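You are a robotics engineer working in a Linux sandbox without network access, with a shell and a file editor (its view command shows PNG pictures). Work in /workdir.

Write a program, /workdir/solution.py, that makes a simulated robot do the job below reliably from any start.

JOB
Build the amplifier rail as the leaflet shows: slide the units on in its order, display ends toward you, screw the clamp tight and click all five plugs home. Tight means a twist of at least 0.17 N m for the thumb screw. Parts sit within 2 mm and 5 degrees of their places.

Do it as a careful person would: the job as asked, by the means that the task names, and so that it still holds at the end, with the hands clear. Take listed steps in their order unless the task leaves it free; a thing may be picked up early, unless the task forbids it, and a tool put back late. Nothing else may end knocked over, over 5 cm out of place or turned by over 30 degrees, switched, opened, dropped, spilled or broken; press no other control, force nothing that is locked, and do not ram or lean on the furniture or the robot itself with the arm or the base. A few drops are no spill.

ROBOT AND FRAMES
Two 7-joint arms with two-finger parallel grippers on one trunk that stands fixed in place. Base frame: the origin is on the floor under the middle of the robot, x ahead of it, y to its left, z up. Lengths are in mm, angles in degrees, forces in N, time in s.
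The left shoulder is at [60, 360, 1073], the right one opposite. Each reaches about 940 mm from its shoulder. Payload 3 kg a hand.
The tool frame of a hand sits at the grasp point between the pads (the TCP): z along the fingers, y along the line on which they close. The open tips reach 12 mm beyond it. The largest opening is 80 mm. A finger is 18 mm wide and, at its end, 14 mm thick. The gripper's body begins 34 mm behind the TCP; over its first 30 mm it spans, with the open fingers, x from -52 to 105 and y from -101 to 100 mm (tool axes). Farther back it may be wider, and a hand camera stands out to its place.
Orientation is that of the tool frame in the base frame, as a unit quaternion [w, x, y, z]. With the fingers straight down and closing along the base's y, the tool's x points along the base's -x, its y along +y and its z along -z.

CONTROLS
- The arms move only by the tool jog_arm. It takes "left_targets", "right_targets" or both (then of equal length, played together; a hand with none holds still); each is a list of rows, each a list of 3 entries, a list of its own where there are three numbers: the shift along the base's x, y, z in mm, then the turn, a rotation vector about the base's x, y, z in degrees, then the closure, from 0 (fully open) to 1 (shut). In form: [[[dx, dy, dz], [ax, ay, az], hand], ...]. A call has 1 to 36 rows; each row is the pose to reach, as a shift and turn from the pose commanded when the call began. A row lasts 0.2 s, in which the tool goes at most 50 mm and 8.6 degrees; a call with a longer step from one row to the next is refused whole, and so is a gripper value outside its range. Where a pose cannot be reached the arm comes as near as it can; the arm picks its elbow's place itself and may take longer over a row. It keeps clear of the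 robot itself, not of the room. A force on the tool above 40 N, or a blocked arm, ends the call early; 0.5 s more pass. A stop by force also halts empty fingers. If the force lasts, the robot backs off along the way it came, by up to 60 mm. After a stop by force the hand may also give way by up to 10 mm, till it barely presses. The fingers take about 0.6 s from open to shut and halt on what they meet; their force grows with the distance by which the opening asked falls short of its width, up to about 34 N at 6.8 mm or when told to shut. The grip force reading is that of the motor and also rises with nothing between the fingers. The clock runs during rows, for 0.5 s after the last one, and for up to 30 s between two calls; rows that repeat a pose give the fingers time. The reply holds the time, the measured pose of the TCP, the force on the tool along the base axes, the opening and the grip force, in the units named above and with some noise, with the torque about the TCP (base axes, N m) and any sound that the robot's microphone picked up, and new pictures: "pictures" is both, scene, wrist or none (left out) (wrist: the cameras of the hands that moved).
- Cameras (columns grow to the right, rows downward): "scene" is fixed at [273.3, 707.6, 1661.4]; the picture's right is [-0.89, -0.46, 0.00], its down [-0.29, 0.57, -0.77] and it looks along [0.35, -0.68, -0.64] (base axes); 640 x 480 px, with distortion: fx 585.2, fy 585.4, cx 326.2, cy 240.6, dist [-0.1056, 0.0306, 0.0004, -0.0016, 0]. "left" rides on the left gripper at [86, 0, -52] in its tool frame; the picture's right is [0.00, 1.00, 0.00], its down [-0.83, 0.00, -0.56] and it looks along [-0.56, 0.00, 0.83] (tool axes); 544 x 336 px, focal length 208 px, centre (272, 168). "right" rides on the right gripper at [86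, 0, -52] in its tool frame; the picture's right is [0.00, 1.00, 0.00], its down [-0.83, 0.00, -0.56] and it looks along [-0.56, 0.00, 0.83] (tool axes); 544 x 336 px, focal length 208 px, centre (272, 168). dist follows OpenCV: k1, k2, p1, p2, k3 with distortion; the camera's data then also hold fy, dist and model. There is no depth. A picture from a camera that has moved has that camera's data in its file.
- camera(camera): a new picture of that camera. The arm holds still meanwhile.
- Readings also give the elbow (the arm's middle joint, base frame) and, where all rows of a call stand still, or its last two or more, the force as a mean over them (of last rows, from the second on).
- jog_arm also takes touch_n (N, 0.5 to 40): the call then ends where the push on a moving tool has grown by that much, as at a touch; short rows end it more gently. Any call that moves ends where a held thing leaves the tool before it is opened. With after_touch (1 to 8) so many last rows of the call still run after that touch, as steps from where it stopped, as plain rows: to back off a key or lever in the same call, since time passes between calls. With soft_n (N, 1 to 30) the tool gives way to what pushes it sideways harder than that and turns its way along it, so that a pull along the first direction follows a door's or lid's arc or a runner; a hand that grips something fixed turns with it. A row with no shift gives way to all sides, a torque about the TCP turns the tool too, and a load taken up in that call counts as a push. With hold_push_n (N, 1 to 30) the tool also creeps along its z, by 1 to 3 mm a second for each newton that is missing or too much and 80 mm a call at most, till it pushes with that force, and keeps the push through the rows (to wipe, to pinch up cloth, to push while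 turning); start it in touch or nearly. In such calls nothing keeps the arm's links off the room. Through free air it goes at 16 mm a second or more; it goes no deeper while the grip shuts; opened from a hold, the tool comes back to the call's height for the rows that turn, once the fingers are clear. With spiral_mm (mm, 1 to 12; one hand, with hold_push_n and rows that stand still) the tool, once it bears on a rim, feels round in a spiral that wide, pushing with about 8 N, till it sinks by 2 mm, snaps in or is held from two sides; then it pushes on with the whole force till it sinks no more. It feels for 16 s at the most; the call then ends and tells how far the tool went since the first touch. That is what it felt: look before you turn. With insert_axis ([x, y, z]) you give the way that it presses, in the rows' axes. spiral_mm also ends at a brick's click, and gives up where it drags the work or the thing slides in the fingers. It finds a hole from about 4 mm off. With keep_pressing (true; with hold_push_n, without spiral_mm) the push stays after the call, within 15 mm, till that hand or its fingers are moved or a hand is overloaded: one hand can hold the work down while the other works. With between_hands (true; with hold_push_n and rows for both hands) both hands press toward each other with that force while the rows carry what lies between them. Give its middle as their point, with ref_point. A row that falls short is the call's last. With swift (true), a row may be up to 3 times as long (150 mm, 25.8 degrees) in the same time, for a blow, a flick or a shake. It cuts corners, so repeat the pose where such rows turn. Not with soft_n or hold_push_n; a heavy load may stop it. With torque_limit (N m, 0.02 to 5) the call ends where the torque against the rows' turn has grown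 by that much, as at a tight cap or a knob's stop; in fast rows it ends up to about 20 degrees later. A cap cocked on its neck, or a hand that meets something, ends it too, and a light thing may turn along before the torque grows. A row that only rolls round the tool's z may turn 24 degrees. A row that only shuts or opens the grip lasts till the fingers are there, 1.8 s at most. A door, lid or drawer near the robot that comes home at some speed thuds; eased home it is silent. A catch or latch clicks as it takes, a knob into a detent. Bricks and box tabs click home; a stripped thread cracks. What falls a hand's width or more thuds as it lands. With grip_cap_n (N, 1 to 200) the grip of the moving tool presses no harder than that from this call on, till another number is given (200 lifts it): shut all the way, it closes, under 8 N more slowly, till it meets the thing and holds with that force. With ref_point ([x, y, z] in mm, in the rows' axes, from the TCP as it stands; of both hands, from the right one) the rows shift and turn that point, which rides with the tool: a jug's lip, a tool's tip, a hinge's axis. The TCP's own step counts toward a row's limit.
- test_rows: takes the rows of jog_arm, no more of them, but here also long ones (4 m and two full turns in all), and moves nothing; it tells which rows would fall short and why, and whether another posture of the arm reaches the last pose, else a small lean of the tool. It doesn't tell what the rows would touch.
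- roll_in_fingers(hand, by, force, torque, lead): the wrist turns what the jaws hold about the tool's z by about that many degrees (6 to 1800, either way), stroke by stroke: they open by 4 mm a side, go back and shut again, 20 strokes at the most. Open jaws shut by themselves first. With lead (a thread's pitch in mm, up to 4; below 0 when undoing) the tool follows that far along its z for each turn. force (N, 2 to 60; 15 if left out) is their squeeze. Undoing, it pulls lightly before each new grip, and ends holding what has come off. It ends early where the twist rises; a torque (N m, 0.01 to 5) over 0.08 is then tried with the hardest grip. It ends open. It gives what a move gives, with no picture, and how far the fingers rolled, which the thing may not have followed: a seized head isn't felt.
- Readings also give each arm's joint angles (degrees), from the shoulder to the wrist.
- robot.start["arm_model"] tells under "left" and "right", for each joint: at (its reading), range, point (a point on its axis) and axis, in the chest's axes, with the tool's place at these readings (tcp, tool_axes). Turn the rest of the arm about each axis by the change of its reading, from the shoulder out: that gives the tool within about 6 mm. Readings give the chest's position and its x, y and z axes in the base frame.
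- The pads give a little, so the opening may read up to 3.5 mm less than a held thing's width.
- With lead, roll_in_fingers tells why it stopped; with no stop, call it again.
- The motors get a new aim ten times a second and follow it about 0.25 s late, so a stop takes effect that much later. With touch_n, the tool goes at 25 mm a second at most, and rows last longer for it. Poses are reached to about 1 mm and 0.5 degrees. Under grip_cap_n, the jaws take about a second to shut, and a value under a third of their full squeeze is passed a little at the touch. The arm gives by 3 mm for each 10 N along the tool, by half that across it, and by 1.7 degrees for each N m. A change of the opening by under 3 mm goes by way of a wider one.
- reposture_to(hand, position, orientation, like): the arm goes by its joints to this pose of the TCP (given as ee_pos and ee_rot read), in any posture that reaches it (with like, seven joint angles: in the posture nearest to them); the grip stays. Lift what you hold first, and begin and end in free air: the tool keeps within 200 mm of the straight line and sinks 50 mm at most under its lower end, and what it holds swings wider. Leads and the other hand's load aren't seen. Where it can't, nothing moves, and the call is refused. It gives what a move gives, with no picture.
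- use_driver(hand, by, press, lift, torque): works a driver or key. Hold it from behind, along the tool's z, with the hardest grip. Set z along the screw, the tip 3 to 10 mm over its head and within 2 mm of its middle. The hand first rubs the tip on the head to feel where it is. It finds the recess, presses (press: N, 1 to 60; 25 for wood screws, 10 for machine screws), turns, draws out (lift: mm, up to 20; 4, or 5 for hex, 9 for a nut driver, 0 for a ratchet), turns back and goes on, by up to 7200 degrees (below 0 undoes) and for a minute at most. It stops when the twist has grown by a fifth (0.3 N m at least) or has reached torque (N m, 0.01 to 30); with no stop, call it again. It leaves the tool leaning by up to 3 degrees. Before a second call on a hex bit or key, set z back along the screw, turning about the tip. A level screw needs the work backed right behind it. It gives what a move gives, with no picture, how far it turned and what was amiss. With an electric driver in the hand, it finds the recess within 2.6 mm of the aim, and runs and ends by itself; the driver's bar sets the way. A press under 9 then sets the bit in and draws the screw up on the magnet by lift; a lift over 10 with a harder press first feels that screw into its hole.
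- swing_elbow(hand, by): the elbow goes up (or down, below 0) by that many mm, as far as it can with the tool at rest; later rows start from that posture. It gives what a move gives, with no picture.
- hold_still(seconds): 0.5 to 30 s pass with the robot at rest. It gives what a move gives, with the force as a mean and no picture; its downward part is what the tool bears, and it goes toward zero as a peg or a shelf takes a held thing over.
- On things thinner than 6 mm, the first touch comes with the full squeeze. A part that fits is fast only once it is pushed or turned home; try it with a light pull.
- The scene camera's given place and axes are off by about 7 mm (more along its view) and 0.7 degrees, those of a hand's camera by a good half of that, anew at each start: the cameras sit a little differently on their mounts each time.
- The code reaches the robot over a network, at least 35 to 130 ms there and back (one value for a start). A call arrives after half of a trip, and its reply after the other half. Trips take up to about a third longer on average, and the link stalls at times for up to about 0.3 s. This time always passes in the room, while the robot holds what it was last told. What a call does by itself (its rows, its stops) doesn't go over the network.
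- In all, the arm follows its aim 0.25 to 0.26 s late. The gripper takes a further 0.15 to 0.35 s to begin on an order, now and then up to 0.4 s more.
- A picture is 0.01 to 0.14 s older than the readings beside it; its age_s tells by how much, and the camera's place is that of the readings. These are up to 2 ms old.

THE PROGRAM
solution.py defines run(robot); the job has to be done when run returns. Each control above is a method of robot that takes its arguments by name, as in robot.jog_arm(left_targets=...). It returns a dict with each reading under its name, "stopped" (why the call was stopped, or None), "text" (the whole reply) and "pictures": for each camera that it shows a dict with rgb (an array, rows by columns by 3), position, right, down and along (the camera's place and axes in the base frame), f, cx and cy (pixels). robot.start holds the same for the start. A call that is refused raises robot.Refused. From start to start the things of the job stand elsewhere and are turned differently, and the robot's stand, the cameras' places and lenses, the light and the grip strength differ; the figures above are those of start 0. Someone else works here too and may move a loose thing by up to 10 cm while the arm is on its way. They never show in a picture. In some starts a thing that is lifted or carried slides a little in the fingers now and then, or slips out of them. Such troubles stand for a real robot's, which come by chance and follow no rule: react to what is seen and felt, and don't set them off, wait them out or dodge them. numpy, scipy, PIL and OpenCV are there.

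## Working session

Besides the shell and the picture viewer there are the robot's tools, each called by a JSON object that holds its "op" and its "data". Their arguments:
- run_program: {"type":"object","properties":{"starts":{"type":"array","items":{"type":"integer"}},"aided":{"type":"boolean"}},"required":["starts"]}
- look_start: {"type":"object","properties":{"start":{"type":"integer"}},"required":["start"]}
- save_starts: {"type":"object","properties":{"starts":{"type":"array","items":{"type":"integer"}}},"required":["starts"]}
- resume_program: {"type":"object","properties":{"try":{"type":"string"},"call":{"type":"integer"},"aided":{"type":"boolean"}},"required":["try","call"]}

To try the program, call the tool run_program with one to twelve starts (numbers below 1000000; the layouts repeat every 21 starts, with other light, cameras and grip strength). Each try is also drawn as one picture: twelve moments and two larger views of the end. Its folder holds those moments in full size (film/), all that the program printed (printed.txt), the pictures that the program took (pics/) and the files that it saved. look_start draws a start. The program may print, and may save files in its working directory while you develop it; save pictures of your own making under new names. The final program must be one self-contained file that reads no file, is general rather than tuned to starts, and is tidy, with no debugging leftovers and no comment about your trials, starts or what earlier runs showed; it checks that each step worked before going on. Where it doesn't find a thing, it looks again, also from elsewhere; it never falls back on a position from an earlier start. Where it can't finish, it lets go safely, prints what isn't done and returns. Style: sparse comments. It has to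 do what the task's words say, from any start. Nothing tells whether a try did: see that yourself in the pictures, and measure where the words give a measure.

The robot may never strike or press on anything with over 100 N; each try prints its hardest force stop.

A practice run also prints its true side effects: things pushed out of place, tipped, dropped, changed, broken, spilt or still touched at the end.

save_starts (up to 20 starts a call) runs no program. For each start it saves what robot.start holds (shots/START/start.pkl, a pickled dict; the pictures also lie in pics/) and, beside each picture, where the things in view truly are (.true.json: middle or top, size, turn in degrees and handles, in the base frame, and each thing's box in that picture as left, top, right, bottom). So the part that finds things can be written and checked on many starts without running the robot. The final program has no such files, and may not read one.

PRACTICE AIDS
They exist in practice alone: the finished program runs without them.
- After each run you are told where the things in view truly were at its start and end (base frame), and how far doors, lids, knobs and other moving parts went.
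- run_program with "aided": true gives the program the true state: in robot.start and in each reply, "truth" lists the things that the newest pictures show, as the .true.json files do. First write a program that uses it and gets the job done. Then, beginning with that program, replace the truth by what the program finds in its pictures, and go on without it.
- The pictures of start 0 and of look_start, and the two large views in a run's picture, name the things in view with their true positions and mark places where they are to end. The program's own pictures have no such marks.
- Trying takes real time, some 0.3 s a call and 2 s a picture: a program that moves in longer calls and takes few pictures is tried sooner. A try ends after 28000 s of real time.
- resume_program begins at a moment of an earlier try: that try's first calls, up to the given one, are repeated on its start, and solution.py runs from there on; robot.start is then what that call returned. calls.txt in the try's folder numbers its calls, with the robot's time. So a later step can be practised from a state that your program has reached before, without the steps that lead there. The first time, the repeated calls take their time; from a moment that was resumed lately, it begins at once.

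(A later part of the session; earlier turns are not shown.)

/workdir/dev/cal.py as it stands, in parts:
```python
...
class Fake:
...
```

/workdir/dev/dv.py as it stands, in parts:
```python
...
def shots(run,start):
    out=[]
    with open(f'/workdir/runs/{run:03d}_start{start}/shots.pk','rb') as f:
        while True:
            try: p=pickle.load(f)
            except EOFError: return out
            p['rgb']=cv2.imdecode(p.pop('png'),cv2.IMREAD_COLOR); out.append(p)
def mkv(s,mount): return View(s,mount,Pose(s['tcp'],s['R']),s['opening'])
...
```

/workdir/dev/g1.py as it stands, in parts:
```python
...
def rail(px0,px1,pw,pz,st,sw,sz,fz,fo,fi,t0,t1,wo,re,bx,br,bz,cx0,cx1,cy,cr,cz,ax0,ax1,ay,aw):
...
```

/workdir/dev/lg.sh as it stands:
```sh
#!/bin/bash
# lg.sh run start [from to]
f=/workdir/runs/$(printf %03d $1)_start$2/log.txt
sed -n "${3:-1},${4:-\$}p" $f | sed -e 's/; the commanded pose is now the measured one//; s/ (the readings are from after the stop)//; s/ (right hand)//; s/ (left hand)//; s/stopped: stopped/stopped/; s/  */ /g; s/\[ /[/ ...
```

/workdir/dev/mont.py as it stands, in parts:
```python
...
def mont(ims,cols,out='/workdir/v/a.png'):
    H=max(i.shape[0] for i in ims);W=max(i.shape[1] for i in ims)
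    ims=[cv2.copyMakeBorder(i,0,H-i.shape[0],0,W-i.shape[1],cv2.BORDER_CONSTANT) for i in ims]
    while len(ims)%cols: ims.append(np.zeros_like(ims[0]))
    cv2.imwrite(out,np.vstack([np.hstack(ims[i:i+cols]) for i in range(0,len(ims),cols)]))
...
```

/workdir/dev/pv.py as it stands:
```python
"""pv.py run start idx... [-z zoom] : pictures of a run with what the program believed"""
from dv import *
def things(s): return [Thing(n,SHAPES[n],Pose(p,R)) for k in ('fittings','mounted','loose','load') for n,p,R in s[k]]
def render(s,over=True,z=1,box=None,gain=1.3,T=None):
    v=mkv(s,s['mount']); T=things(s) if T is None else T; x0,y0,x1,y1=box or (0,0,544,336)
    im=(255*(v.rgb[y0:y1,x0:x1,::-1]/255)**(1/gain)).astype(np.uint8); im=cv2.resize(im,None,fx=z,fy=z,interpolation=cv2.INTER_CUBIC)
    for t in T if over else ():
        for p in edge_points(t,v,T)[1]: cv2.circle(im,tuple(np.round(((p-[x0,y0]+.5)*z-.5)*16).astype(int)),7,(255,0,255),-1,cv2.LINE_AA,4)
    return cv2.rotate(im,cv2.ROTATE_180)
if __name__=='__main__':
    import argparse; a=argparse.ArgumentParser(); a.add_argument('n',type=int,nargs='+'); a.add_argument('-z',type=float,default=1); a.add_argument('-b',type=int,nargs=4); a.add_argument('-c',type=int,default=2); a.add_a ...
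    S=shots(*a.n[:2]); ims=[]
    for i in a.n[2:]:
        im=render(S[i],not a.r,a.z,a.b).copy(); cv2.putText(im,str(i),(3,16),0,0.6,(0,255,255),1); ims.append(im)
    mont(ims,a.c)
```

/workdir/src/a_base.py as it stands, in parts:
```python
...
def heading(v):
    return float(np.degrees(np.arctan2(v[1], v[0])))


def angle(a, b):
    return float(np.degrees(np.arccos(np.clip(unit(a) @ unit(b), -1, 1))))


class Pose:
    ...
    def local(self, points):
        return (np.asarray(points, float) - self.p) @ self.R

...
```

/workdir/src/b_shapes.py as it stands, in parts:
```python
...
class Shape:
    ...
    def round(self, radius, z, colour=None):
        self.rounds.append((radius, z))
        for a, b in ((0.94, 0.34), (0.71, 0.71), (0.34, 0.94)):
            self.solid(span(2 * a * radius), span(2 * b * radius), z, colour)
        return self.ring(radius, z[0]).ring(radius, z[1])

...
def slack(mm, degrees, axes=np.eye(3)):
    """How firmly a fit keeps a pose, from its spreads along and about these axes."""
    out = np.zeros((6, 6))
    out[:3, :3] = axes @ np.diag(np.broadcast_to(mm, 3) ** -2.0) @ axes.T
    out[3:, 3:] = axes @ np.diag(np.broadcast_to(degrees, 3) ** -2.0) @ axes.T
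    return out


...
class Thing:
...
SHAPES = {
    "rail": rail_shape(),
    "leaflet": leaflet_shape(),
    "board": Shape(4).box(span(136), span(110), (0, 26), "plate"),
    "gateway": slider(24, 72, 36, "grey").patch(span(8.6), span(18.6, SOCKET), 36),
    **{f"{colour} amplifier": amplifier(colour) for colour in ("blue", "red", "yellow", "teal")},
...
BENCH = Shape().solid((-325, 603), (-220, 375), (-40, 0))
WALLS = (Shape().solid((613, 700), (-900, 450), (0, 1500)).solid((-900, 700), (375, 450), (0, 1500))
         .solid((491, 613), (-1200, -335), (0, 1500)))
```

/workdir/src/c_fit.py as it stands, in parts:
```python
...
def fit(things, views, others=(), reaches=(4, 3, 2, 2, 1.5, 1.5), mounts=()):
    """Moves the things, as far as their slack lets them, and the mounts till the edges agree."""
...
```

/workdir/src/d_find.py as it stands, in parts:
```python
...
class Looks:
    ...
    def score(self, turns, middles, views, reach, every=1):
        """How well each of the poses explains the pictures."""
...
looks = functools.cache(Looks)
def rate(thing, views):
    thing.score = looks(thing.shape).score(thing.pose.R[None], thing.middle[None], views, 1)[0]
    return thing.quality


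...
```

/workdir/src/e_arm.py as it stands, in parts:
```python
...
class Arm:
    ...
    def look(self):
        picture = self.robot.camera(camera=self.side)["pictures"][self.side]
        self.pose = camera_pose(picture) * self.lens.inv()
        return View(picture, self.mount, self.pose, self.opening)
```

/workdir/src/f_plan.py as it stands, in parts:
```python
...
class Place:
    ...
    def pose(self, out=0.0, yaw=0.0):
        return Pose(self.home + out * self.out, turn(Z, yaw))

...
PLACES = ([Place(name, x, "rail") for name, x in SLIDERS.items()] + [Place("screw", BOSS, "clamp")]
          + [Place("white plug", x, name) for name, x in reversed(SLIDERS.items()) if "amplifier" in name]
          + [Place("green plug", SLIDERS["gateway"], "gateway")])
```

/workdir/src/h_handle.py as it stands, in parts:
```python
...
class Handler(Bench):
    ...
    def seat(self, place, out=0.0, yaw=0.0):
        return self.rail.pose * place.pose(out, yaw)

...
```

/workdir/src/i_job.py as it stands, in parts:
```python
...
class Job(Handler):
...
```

View /workdir/v/a.png

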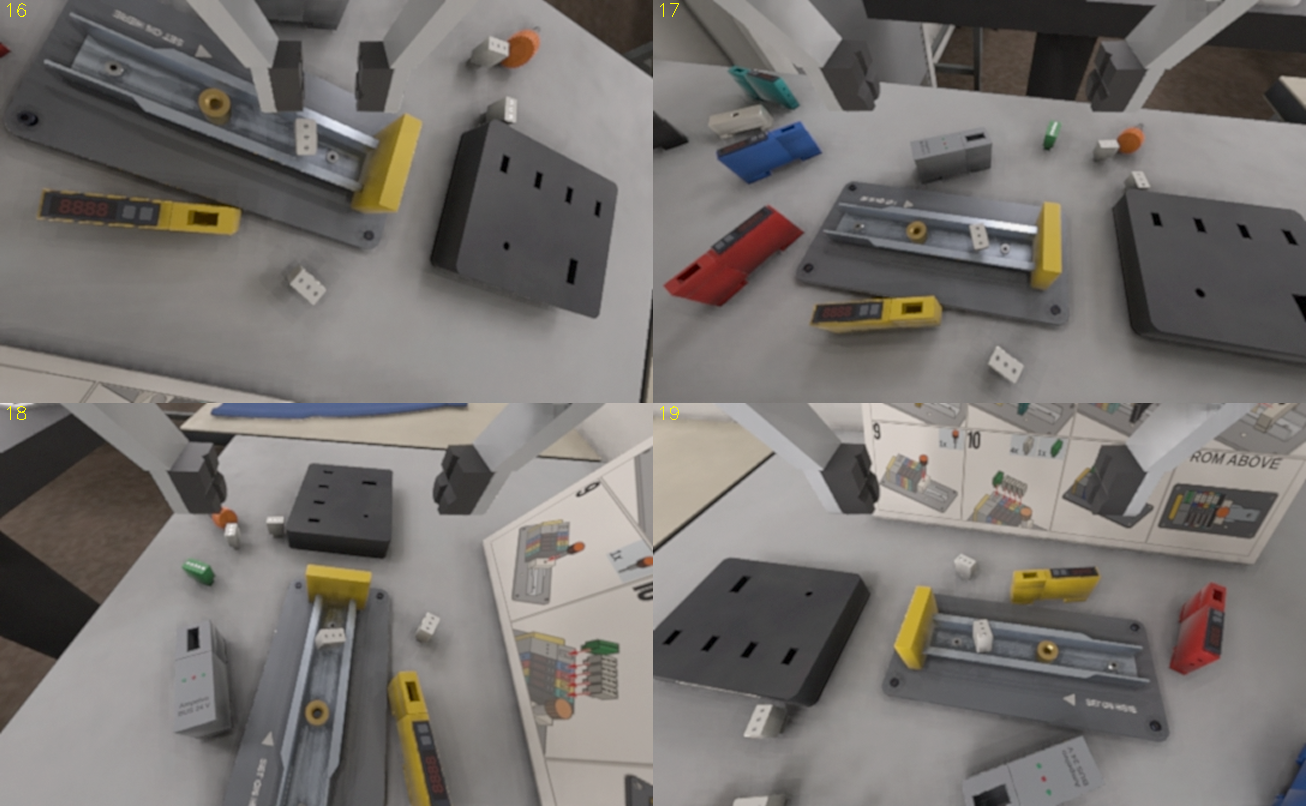

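```bash
cd /workdir; f=runs/025_start10/log.txt; a=$(grep -n 'slide_on end unit' $f | head -1 | cut -d: -f1); dev/lg.sh 25 10 $a $((a+52)) | grep -v ' pic \|= None \[7'; echo ...; a=$(grep -n 'slide_on clamp' $f | head -1 | cut -d: -f1); dev/lg.sh 25 10 $a $((a+200)) | grep -v '= None \[7\|^ [a-z]\|views_of\|view, view\|^ \[' | head -95
```

```text
 410 slide_on end unit on the rail
 410 grasp right end unit@[408.5 -49.2 18.] yaw46 tilt0 q0.78/0.53 grip[5. 0. 27.] z[0. 0. -1.] w72 3
 415 seen end unit@[408.5 -48.4 18.] yaw46 tilt0 q0.79/0.55
 424 = None w 71.5 F [-0.1 0.4 0.4] 0s
 430 = view end unit@[146.3 -1.5 45.9] yaw-90 tilt2 q0.78/0.58 grip[3.9 0.2 28.5] z[0.03 -0.01 -1.] w72 w 71.5 0s
 430 set_on end unit on the rail 0
 436 > r [149.6 0.1 43.] load [145.5 -0.1 14.5] F [-0.2 0. -0.2] w 71.5 elbow 137.7 | stopped in row 11: the force on the tool changed by as much as was asked; the commanded pose now lies on
 437 slide end unit on the rail 0
 445 > r [84.9 -0.3 42.7] load [80.8 -0.5 14.2] F [0. -0.6 -0.8] w 71.5 elbow 119.3 | stopped in row 18: the force on the tool changed by as much as was asked; the commanded pose now lies on
 445 = view end unit@[80. -1. 32.8] yaw-90 tilt1 q0.78/0.57 grip[4.8 0.2 28.1] z[0.01 -0.01 -1.] w72 w 71.5 0s
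 451 > r [84.8 0.6 42.6] load [80.1 0.2 14.5] F [-4.4 -1.5 0.2] w 71.5 elbow 121.4 | stopped in row 17: the force on the tool changed by as much as was asked; the commanded pose now lies on 
 451 = view end unit@[79.9 -0.4 32.6] yaw-90 tilt0 q0.78/0.57 grip[4.7 0.2 28.2] z[0.01 -0.01 -1.] w72 w 71.5 0s
 456 > r [85.1 0.3 42.6] load [80.5 -0. 14.4] F [-4.3 -0.1 -1.6] w 71.5 elbow 120.8 | stopped in row 16: the force on the tool changed by as much as was asked; the commanded pose now lies on
 456 = view end unit@[79.5 -0.4 32.8] yaw-90 tilt1 q0.78/0.67 grip[5.2 0.2 27.9] z[-0.01 -0.01 -1.] w72 w 71.5 0s
 462 !! the end unit sticks on the rail
 462 !! the end unit sticks on the rail
 462 recover the end unit sticks on the rail
 465 put_away right
 476 > r [70.3 -146.6 27.6] load [75.2 -149.2 -0.3] F [1.5 -0.6 -1.] w 71.5 elbow 176.5 | stopped in row 8: the force on the tool changed by as much as was asked; the commanded pose now lies
 479 slide_on end unit on the rail
 479 grasp right end unit@[75.2 -149.2 18.] yaw60 tilt0 q0.00/0.00 grip[5. 0. 27.] z[0. 0. -1.] w72 3
 481 seen end unit@[75.2 -150.1 18.] yaw60 tilt0 q0.89/0.60
 490 = None w 71.3 F [-0.1 1.1 -0.9] 0s
 497 = view end unit@[147.7 -1. 45.6] yaw-90 tilt2 q0.00/0.59 grip[4.1 0.1 27.8] z[0.04 -0.01 -1.] w72 w 71.3 0s
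 497 set_on end unit on the rail 0
 503 > r [149.8 0.6 42.3] load [145.7 0.5 14.5] F [-0.4 -0.2 -0.5] w 71.3 elbow 142.1 | stopped in row 12: the force on the tool changed by as much as was asked; the commanded pose now lies 
 504 slide end unit on the rail 0
 512 > r [85.1 -0.2 42.2] load [81. -0.2 14.4] F [0.6 -1.1 -1.6] w 71.3 elbow 122.7 | stopped in row 19: the force on the tool changed by as much as was asked; the commanded pose now lies on
 512 = view end unit@[80.1 -0.9 32.9] yaw-90 tilt2 q0.00/0.56 grip[5. 0.1 27.3] z[0. -0.01 -1.] w72 w 71.3 0s
...
 726 slide_on clamp on the rail
 726 grasp right clamp@[329.4 -104.1 10.] yaw-147 tilt0 q0.82/0.52 grip[-3. 0. 17.] z[0.17 0. -0.98] w50 3
 733 pic 70
 733 seen clamp@[329.1 -103.3 10.] yaw-147 tilt0 q0.77/0.52
 742 = None w 49.6 F [0.1 0.6 0.] 0s
 748 pic 71
 748 = view clamp@[145.5 0.1 39.3] yaw90 tilt2 q0.82/0.54 grip[-1.5 0.1 18.5] z[0.13 -0. -0.99] w50 w 49.6 0s
 748 set_on clamp on the rail 180
 754 > r [147.2 0.4 36.5] load [145.8 0.6 18.] F [-0.1 -0.7 -1.3] w 49.6 elbow 176.0 | stopped in row 8: the force on the tool changed by as much as was asked; the commanded pose now lies on
 755 pic 72
 755 = view clamp@[145. 0.4 36.8] yaw90 tilt0 q0.82/0.56 grip[-1.6 0.2 18.3] z[0.13 -0.01 -0.99] w50 w 49.6 0s
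 761 > r [147.7 -0.7 32.6] load [146. -0.5 14.3] F [1. 0.3 0.4] w 49.6 elbow 177.8 | stopped in row 12: the force on the tool changed by as much as was asked; the commanded pose now lies on 
 762 slide clamp on the rail 180
 770 pic 73
 770 !! the clamp does not sit right in the fingers
 770 !! the clamp does not sit right in the fingers
 770 !! the clamp does not sit right in the fingers
 770 recover the clamp does not sit right in the fingers
 771 > r [96.9 -0.7 32.4] load [95.2 -0.6 14.1] F [0.3 -0.6 -0.2] w 49.6 elbow 157.4 | stopped in row 3: the force on the tool changed by as much as was asked; the commanded pose now lies on
 778 pic 74
 782 pic 75
 787 pic 76
 787 = None 
 787 = clamp@[93.1 -0.8 24.9] yaw-90 tilt1 q0.73/0.74 0s
 787 slide_on clamp on the rail
 787 grasp right clamp@[93.1 -0.8 24.9] yaw-90 tilt1 q0.73/0.74 grip[3. 0. 17.] z[-0.17 0. -0.98] w50 0.5
 793 pic 77
 793 seen clamp@[93.4 -1. 25.1] yaw-90 tilt0 q0.60/0.68
 802 = None w 49.4 F [0.6 -0.5 -0.2] 0s
 802 slide clamp on the rail 0
 804 > r [96. -0.4 32.6] load [93.1 -0.4 15.1] F [0.2 -0.3 0.] w 49.4 elbow 242.8 | stopped in row 11: the force on the tool changed by as much as was asked; the commanded pose now lies on t
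 804 pic 78
 804 = view clamp@[91.8 -0.4 24.4] yaw-90 tilt3 q0.73/0.62 grip[3.9 0.1 17.8] z[-0.23 -0. -0.97] w50 w 49.4 0s
 808 pic 79
 808 seen_in clamp on the rail [view]
 808 = clamp@[92.9 -0.3 25.1] yaw-90 tilt1 q0.60/0.69 0s
 808 = clamp@[92.9 -0.3 25.1] yaw-90 tilt1 q0.60/0.69 1s
 808 screw_tight screw in the clamp
 808 stand_screw screw in the clamp
 808 plan_shift screw@[-105.5 -159.8 8.8] yaw-31 tilt79 q0.64/0.58 3
 808 = [right, grip[-5.9 -0. 52.2] z[0.98 0. -0.2] w24, pose[-122. -145.2 3.1]] 0s
 808 grasp right screw@[-105.5 -159.8 8.8] yaw-31 tilt79 q0.64/0.58 grip[-5.9 -0. 52.2] z[0.98 0. -0.2] w24 3
 815 pic 80
 815 seen screw@[-106.4 -160.4 8.8] yaw-31 tilt79 q0.42/0.57
 824 = None w 22.2 F [0.6 1.2 0.7] 0s
 825 put_down right pose[-122. -145.2 3.1]
 831 pic 81
 831 = view screw@[-152.3 -151. 20.3] yaw99 tilt77 q0.64/0.57 grip[-7.9 -0.6 50.5] z[0.97 0.01 -0.22] w24 w 22.2 0s
 836 > r [-170. -153.1 19.4] load [-122.6 -145.4 1.9] F [0.6 -0.7 0.6] w 22.2 elbow 108.6 | stopped in row 10: the force on the tool changed by as much as was asked; the commanded pose now l
 839 grasp right screw@[-150.6 -150.4 8.8] yaw100 tilt79 q0.00/0.00 grip[-3.4 0. 51.7] z[0.56 0. -0.83] w23 3
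 842 pic 82
 842 seen screw@[-149.8 -149.4 8.8] yaw100 tilt79 q0.64/0.59
 848 = None w 22.7 F [0.2 0. 0.2] 0s
 854 pic 83
 854 = view screw@[91.9 1.8 75.3] yaw59 tilt2 q0.00/0.57 grip[-5.8 -1.2 52.4] z[0.56 0.02 -0.83] w23 w 22.7 0s
 854 over_hole screw in the clamp 150
 856 pic 84
 856 = view screw@[92.8 0.4 66.8] yaw60 tilt0 q0.00/0.61 grip[-6.3 -1.1 52.4] z[0.56 0.01 -0.83] w23 w 22.7 0s
 859 = None load [92.5 1. 32.6] 0s
 863 > r [97.8 -1.3 69.6] load [91.4 1.4 19.] F [0.9 0.2 -0.1] w 22.7 elbow 338.4 | stopped in row 16: the force on the tool changed by as much as was asked; the commanded pose now lies on t
 866 = screw@[91.7 1.2 47.1] yaw60 tilt1 q0.00/0.61 3s
 870 pic 85
 870 seen_in screw in the clamp [view]
 870 = screw@[93.4 -0.3 46.2] yaw-90 tilt0 q0.57/0.49 0s
 942 > r [93.9 0.2 69.9] load F [0.3 -0.5 -0.2] w 35.7 elbow 147.9 | fingers rolled: 1070.0 strokes: 7
 942 pic 86
 942 seen_in screw in the clamp [view]
 942 = screw@[93.3 -0.1 33.9] yaw-90 tilt1 q0.23/0.28 0s
 942 !! the screw in the clamp is not in its place
 942 recover the screw in the clamp is not in its place
 946 pic 87
 951 pic 88
 955 pic 89
 955 = None 
 955 = screw@[92.5 -0.2 29.4] yaw-90 tilt1 q0.28/0.29 0s
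 955 look_for screw
 963 pic 90
 964 tuck 35
 965 = None elbow [228. -429.5 387.] 0s
 967 pic 91
 974 pic 92
 977 pic 93
 980 pic 94
 984 pic 95
 988 pic 96
 995 pic 97
 999 pic 98
 1004 pic 99
 1010 pic 100
 1013 pic 101
 1016 pic 102
 1016 = None 
 1016 screw_tight screw in the clamp
 1016 stand_screw screw in the clamp
 1016 plan_shift screw@[126.5 164.2 44.7] yaw122 tilt91 q0.48/0.41 3
```

```bash
cd /workdir; grep -m1 'stopped in row 18' runs/025_start10/log.txt | cut -c100-; cd dev; python pv.py 25 10 73 84 85 86 -z 2.2 -b 130 90 420 336
```

```text
ped in row 18 (right hand): the force on the tool changed by as much as was asked; the commanded pose now lies on the row's line, as far along as the tool got
```

View /workdir/v/a.png

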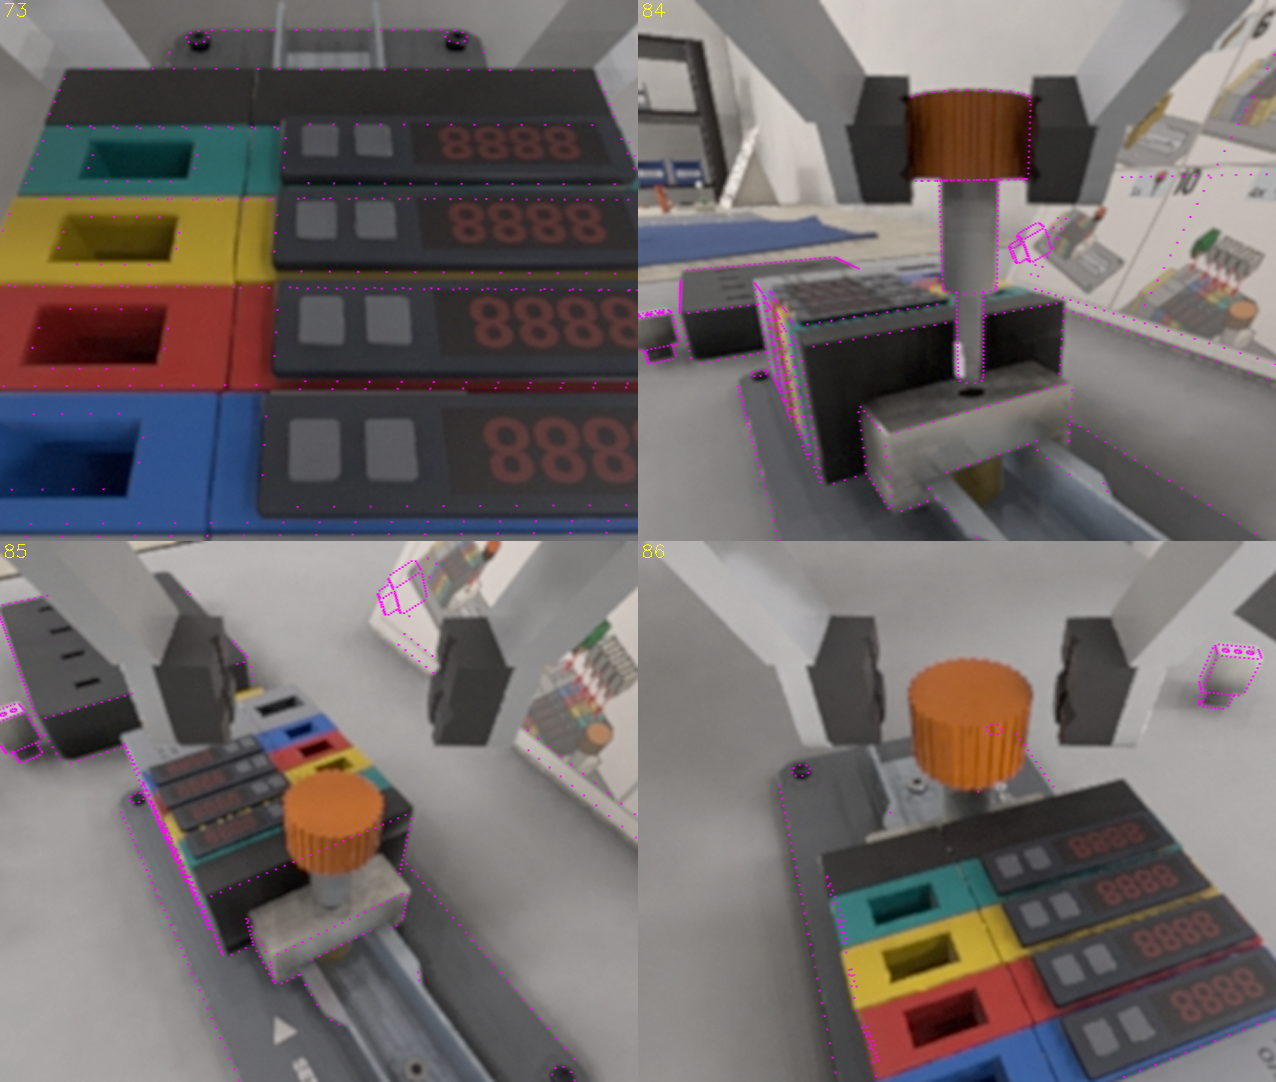

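```bash
cd /workdir/dev; cat > rj.py <<'E'
from pv import *
from cal import Fake
def restore(S,i,n):
    s=S[i]; j=Job(Fake(n)); mk=lambda k:[Thing(a,SHAPES[a],Pose(p,R)) for a,p,R in s[k]]
    j.fittings,j.mounted,j.loose=mk('fittings'),mk('mounted'),mk('loose'); j.rail=j.fittings[0]
    j.room=[Thing("bench", BENCH, j.rail.pose), Thing("walls", WALLS, j.rail.pose)]; j.todo=PLACES[len(j.mounted):]
    return j
def view(j,s):
    arm=j.left if s['hand']=='left' else j.right; arm.mount[:]=s['mount']; arm.look=lambda: mkv(s,arm.mount); return j.look(arm)
def d(j,t): return '%s@%s yaw%.0f tilt%.1f q%.2f/%.2f'%(t.name,j.rail.pose.local(t.pose.p).round(1),heading(t.pose.R[:,0]),angle(t.pose.R[:,2],Z),t.score,t.support)
E
cat > t7.py <<'E'
from rj import *
S=shots(25,10); p=PLACES[7]; ims=[]
for idx in ([85],[86],[87,88,89]):
    j=restore(S,idx[0],10); V=[view(j,S[i]) for i in idx]; shape=SHAPES['screw']
    poses=[j.seat(p,o) for o in np.arange(0,12)]
    print(looks(shape).score(np.array([q.R for q in poses]),np.array([q(shape.middle) for q in poses]),V,1).round(2))
    for o in (0,2,4,6):
        t=Thing('screw',shape,j.seat(p,o),slack([.5,.5,3.5],1.5)); fit([t],V,j.fittings+j.mounted,(3,2,1.5,1.5)); rate(t,V); print(o,d(j,t),t.seen)
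    ims.append(render(S[idx[0]],T=j.fittings+j.mounted+[Thing('screw',shape,j.seat(p,3.4 if idx[0]>85 else 6.4))],z=3,box=(200,100,350,280)))
mont(ims,3)
E
python t7.py
```

```text
[0.25 0.27 0.28 0.29 0.33 0.36 0.34 0.38 0.46 0.6  0.59 0.47]
0 screw@[93.7  0.  13.6] yaw-90 tilt0.9 q0.27/0.35 106
2 screw@[93.7 -0.  16. ] yaw-90 tilt1.0 q0.34/0.41 106
4 screw@[93.7 -0.  16.2] yaw-90 tilt1.1 q0.35/0.43 106
6 screw@[93.6 -0.  17.8] yaw-90 tilt1.1 q0.39/0.47 106
[0.2  0.2  0.21 0.2  0.2  0.21 0.24 0.28 0.3  0.36 0.46 0.54]
0 screw@[93.4 -0.1  9.2] yaw-90 tilt0.4 q0.17/0.27 86
2 screw@[93.5 -0.2 11.1] yaw-90 tilt1.4 q0.22/0.33 96
4 screw@[93.4 -0.2 12.8] yaw-90 tilt0.8 q0.19/0.35 107
6 screw@[93.5 -0.2 13.9] yaw-90 tilt1.8 q0.24/0.38 111
[0.15 0.15 0.15 0.14 0.14 0.15 0.14 0.16 0.18 0.18 0.21 0.23]
0 screw@[93.  -0.   7.2] yaw-90 tilt0.7 q0.14/0.16 230
2 screw@[93.   0.   7.1] yaw-90 tilt0.7 q0.15/0.16 221
4 screw@[92.7  0.  11.2] yaw-90 tilt2.2 q0.21/0.25 255
6 screw@[92.7 -0.  11.7] yaw-90 tilt2.0 q0.22/0.28 276
```

View /workdir/v/a.png

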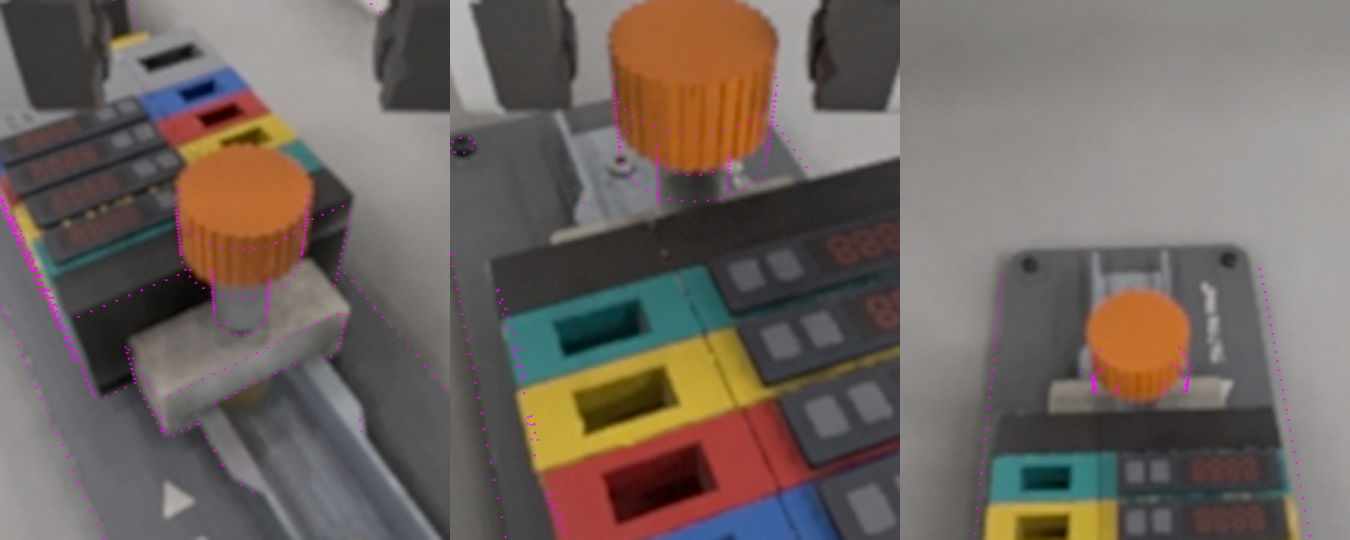

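```bash
cd /workdir; ls; ls src dev; wc -l src/*; cat src/a_base.py src/b_shapes.py
```

```text
__pycache__
build.sh
dev
pics
runs
shots
solution.py
src
start0
truthlib.py
v
dev:
__pycache__
ba.py
cal.py
cal2.py
collect.py
dbg.py
det.py
dv.py
ex.py
exp17.py
g1.py
g2.py
hook.py
kin.py
lab.py
lg.sh
mont.py
pv.py
rj.py
st1.pkl
st1.py
st2.pkl
st2.py
st3.py
st4.py
st5.py
t2.py
t3.py
t4.py
t5.py
t6.py
t7.py
tri.py

src:
a_base.py
b_shapes.py
c_fit.py
d_find.py
e_arm.py
f_plan.py
g_bench.py
h_handle.py
i_job.py
   60 src/a_base.py
  219 src/b_shapes.py
  148 src/c_fit.py
  280 src/d_find.py
  154 src/e_arm.py
  140 src/f_plan.py
  196 src/g_bench.py
  224 src/h_handle.py
  247 src/i_job.py
 1668 total
"""Builds the amplifier rail: units, end clamp, thumb screw and plugs."""
import contextlib
import functools
import itertools
from collections import Counter

import cv2
import numpy as np
from scipy import ndimage
from scipy.spatial.transform import Rotation

X, Y, Z = np.eye(3)


# ---------------------------------------------------------------- poses

def turn(axis, degrees):
    return Rotation.from_rotvec(np.asarray(axis, float) * degrees, degrees=True).as_matrix()


def rotvec(R):
    return Rotation.from_matrix(R).as_rotvec(degrees=True)


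def unit(v):
    return v / np.linalg.norm(v, axis=-1, keepdims=True)


def heading(v):
    return float(np.degrees(np.arctan2(v[1], v[0])))


def angle(a, b):
    return float(np.degrees(np.arccos(np.clip(unit(a) @ unit(b), -1, 1))))


class Pose:
    def __init__(self, p=(0, 0, 0), R=np.eye(3)):
        self.p, self.R = np.array(p, float), np.array(R, float)

    def __mul__(self, other):
        return Pose(self(other.p), self.R @ other.R)

    def __call__(self, points):
        return np.asarray(points, float) @ self.R.T + self.p

    def local(self, points):
        return (np.asarray(points, float) - self.p) @ self.R

    def inv(self):
        return Pose(-self.p @ self.R, self.R.T)

    def moved(self, shift):
        return Pose(self.p + shift, self.R)

    def apart(self, other):
        return np.linalg.norm(self.p - other.p), np.linalg.norm(rotvec(self.R @ other.R.T))


DOWN = np.diag([-1.0, 1.0, -1.0])


# ---------------------------------------------------------------- shapes

class Shape:
    """Boxes and round parts about z, with points along the edges that a picture shows."""

    def __init__(self, step=2.5):
        self.step, self.rounds, self.colours = step, [], []
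        self.lo, self.hi, self.points, self.tangents = (np.zeros((0, 3)) for _ in range(4))

    def line(self, *corners):
        for a, b in zip(np.array(corners[:-1], float), np.array(corners[1:], float)):
            count = max(1, round(np.linalg.norm(b - a) / self.step))
            share = (np.arange(count)[:, None] + 1) / (count + 1)
            self.points = np.vstack([self.points, a + share * (b - a)])
            self.tangents = np.vstack([self.tangents, np.tile(unit(b - a), (count, 1))])
        return self

    def frame(self, x, y, z):
        return self.line(*[(x[i], y[j], z) for i, j in ((0, 0), (1, 0), (1, 1), (0, 1), (0, 0))])

    def ring(self, radius, z, x=0.0, y=0.0):
        a = np.linspace(0, 2 * np.pi, max(8, round(6.3 * radius / self.step)), endpoint=False)
        c, s = np.cos(a), np.sin(a)
        self.points = np.vstack([self.points, np.c_[x + radius * c, y + radius * s, z + 0 * a]])
        self.tangents = np.vstack([self.tangents, np.c_[-s, c, 0 * a]])
        return self

    def solid(self, x, y, z, colour=None):
        self.lo = np.vstack([self.lo, [min(x), min(y), min(z)]])
        self.hi = np.vstack([self.hi, [max(x), max(y), max(z)]])
        self.colours.append(colour)
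        return self

    def box(self, x, y, z, colour=None, floor=True):
        for i, j in itertools.product(x, y):
            self.line((i, j, z[0]), (i, j, z[1]))
        if floor:
            self.frame(x, y, z[0])
        return self.frame(x, y, z[1]).solid(x, y, z, colour)

    def patch(self, x, y, z):
        return self.frame(x, y, z).solid(x, y, (z - 1, z + 0.2), "hole")

    def round(self, radius, z, colour=None):
        self.rounds.append((radius, z))
        for a, b in ((0.94, 0.34), (0.71, 0.71), (0.34, 0.94)):
            self.solid(span(2 * a * radius), span(2 * b * radius), z, colour)
        return self.ring(radius, z[0]).ring(radius, z[1])

    def depth(self, points):
        """How far the points lie outside the shape."""
        out = np.maximum(self.lo - points[:, None], points[:, None] - self.hi)
        return (np.linalg.norm(np.maximum(out, 0), axis=2) + np.minimum(out.max(2), 0)).min(1)

    def corners(self):
        return np.array([c for lo, hi in zip(self.lo, self.hi) for c in itertools.product(*zip(lo, hi))])

    def probes(self):
        return np.vstack([self.points, self.corners, (self.lo + self.hi) / 2])

    def middle(self):
        return (self.lo.min(0) + self.hi.max(0)) / 2

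    def size(self):
        return self.hi.max(0) - self.lo.min(0)

    def radius(self):
        return np.linalg.norm(self.size) / 2

    def outline(self, eye):
        points, tangents = [self.points], [self.tangents]
        for radius, z in self.rounds:
            heights = np.arange(z[0] + 1, z[1], self.step / 2)
            spread = np.arccos(min(1.0, radius / (np.hypot(*eye[:2]) + 1e-9)))
            for a in np.arctan2(eye[1], eye[0]) + np.array([spread, -spread]):
                points.append(heights[:, None] * Z + [radius * np.cos(a), radius * np.sin(a), 0])
                tangents.append(np.tile(Z, (len(heights), 1)))
        return np.vstack(points), np.vstack(tangents)


def span(width, middle=0.0):
    return middle - width / 2, middle + width / 2


def slack(mm, degrees, axes=np.eye(3)):
    """How firmly a fit keeps a pose, from its spreads along and about these axes."""
    out = np.zeros((6, 6))
    out[:3, :3] = axes @ np.diag(np.broadcast_to(mm, 3) ** -2.0) @ axes.T
    out[3:, 3:] = axes @ np.diag(np.broadcast_to(degrees, 3) ** -2.0) @ axes.T
    return out


FLAT = slack([20, 20, 0.01], [0.01, 0.01, 30])
FREE = slack(10, 20)
MOUNT_SLACK = slack(3, 0.5)


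class Thing:
    def __init__(self, name, shape, pose, give=FLAT):
        self.name, self.shape, self.pose, self.slack = name, shape, pose, give
        self.support = self.seen = self.score = 0
        self.trusted = False

    @property
    def middle(self):
        return self.pose(self.shape.middle)

    @property
    def quality(self):
        return self.score + self.support

    def at(self, pose):
        return Thing(self.name, self.shape, pose, self.slack)


def gap(a, b, beyond=30.0):
    """The distance between two things, where it is under the given one."""
    if b.shape.depth(b.pose.local(a.middle[None]))[0] - a.shape.radius > beyond:
        return beyond
    ab = b.pose.inv() * a.pose
    return min(b.shape.depth(ab(a.shape.probes)).min(), a.shape.depth(ab.local(b.shape.probes)).min())


def fingers(tool, opening):
    out = []
    for side in (1, -1):
        root = tool * Pose([0, side * opening / 2, 0], turn(Z, 90 - 90 * side))
        out += [Thing("finger", FINGER_TIP, root), Thing("finger", FINGER_STEM, root * STEM)]
    return out


FINGER_TIP = Shape(3).box(span(18), (0, 14.5), (-9, 12))
FINGER_STEM = Shape(4).box(span(22), (-5, 5), (-40, 0))
STEM = Pose([0, 11, -7], turn(X, 25))
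HAND = (Shape(6).box(span(54), span(202), (-112, -35)).box((-53, -27), span(34), (-83, -46))
        .box((27, 92), span(26), (-105, -76)))
CAMERA = Shape(6).box(span(25), span(27), span(27))
CAMERA_PLACE = Pose([94.3, 0, -66.2], turn(Y, -34))
DOT = Shape().solid(span(1), span(1), span(1))


def slider(width, length, height, colour):
    """A body with the slot that runs on the rail."""
    x = span(width)
    shape = Shape(3).box(x, span(length), (0, height), colour, floor=False)
    for k in (1, -1):
        end, hook = k * length / 2, k * 14.5
        shape.line((x[0], hook, 0), (x[0], end, 0), (x[1], end, 0), (x[1], hook, 0))
        shape.line((k * x[1], -17, SLOT), (k * x[1], 17, SLOT))
    return shape


def amplifier(colour):
    shape = slider(12, 72, 36, colour).patch(span(6.6), span(12.6, SOCKET), 36)
    return shape.frame(span(10), (-34, 6), 37.3).solid(span(10), (-34, 6), (36, 37.3), "display")


def plug(width, length, colour, screws):
    body = Shape(2).box(span(width), span(length), (TONGUE, 24), colour)
    for y in screws:
        body.ring(1.3, 24, 0, y)
    return body.box(span(width - 4), span(length - 6), (0, TONGUE), colour)


def rail_shape():
    shape = Shape(4).solid((-27, 179.8), span(96), (0, PLATE), "plate")
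    shape.box((-11, 0), span(51.4), (PLATE, 46.3), "yellow", floor=False)
    for x in (-27, 179.8):
        shape.line((x, -40, PLATE), (x, 40, PLATE))
    for k in (1, -1):
        shape.line((-19, k * 48, PLATE), (171.8, k * 48, PLATE))
        shape.line((0, k * 17.5, FLANGE), (120.4, k * 17.5, FLANGE), (127.7, k * 13.4, FLANGE))
        shape.line((0, k * 12, FLANGE), (120.4, k * 12, FLANGE))
        shape.solid((0, 120.4), (k * 12, k * 17.5), (FLANGE - 1, FLANGE), "steel")
        shape.solid((0, 165), (k * 12, k * 13.4), (PLATE, FLANGE), "steel")
        shape.ring(3.3, 9, -17.6, k * 39).ring(3.3, 9, 170.3, k * 39)
    shape.line((108, -30, PLATE), (116.5, -34.2, PLATE), (116.5, -25.8, PLATE), (108, -30, PLATE))
    return shape.ring(7.5, 20.2, BOSS).solid(span(13, BOSS), span(13), (PLATE, 20.2), "orange")


def leaflet_shape():
    shape = Shape(8).solid(span(420), (0, 25), (0, 300), "white")
    for x in (-210, -201, -100.5, 0, 100.5, 201, 210):
        shape.line((x, 0, 10), (x, 0, 185))
    for z in (1, 8, 95):
        shape.line((-205, 0, z), (205, 0, z))
    return shape


TABLE, PLATE, FLANGE, SLOT, SOCKET, TONGUE, BOSS = 740.0, 6.0, 21.0, 6.0, 23.0, 8.0, 93.6
SHAPES = {
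    "rail": rail_shape(),
    "leaflet": leaflet_shape(),
    "board": Shape(4).box(span(136), span(110), (0, 26), "plate"),
    "gateway": slider(24, 72, 36, "grey").patch(span(8.6), span(18.6, SOCKET), 36),
    **{f"{colour} amplifier": amplifier(colour) for colour in ("blue", "red", "yellow", "teal")},
    "end unit": slider(12, 72, 36, "black"),
    "clamp": slider(18, 50, 20, "pale").ring(3.4, 20),
    "screw": Shape(2).round(12, (44, 58), "orange").round(6, (22, 44), "steel").round(3, (0, 22), "steel"),
    "green plug": plug(12, 24, "green", (-8, -4, 0, 4, 8)),
    "white plug": plug(10, 18, "pale", (-5, 0, 5)),
}
PARTS = [name for name in SHAPES if name not in ("rail", "leaflet", "board")] + ["white plug"] * 3
SLIDERS = {"gateway": 12, "blue amplifier": 30, "red amplifier": 42, "yellow amplifier": 54, "teal amplifier": 66,
           "end unit": 78, "clamp": 93}

# The bench, the walls around it and the room that the assembly takes, in the rail's frame.
LANE = (Shape(6).solid((0, 168), span(76), (PLATE + 1, 72)).solid((-4, 168), span(116), (27, 72))
        .solid((84, 168), span(96), (17, 27)))
BENCH = Shape().solid((-325, 603), (-220, 375), (-40, 0))
WALLS = (Shape().solid((613, 700), (-900, 450), (0, 1500)).solid((-900, 700), (375, 450), (0, 1500))
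         .solid((491, 613), (-1200, -335), (0, 1500)))
```

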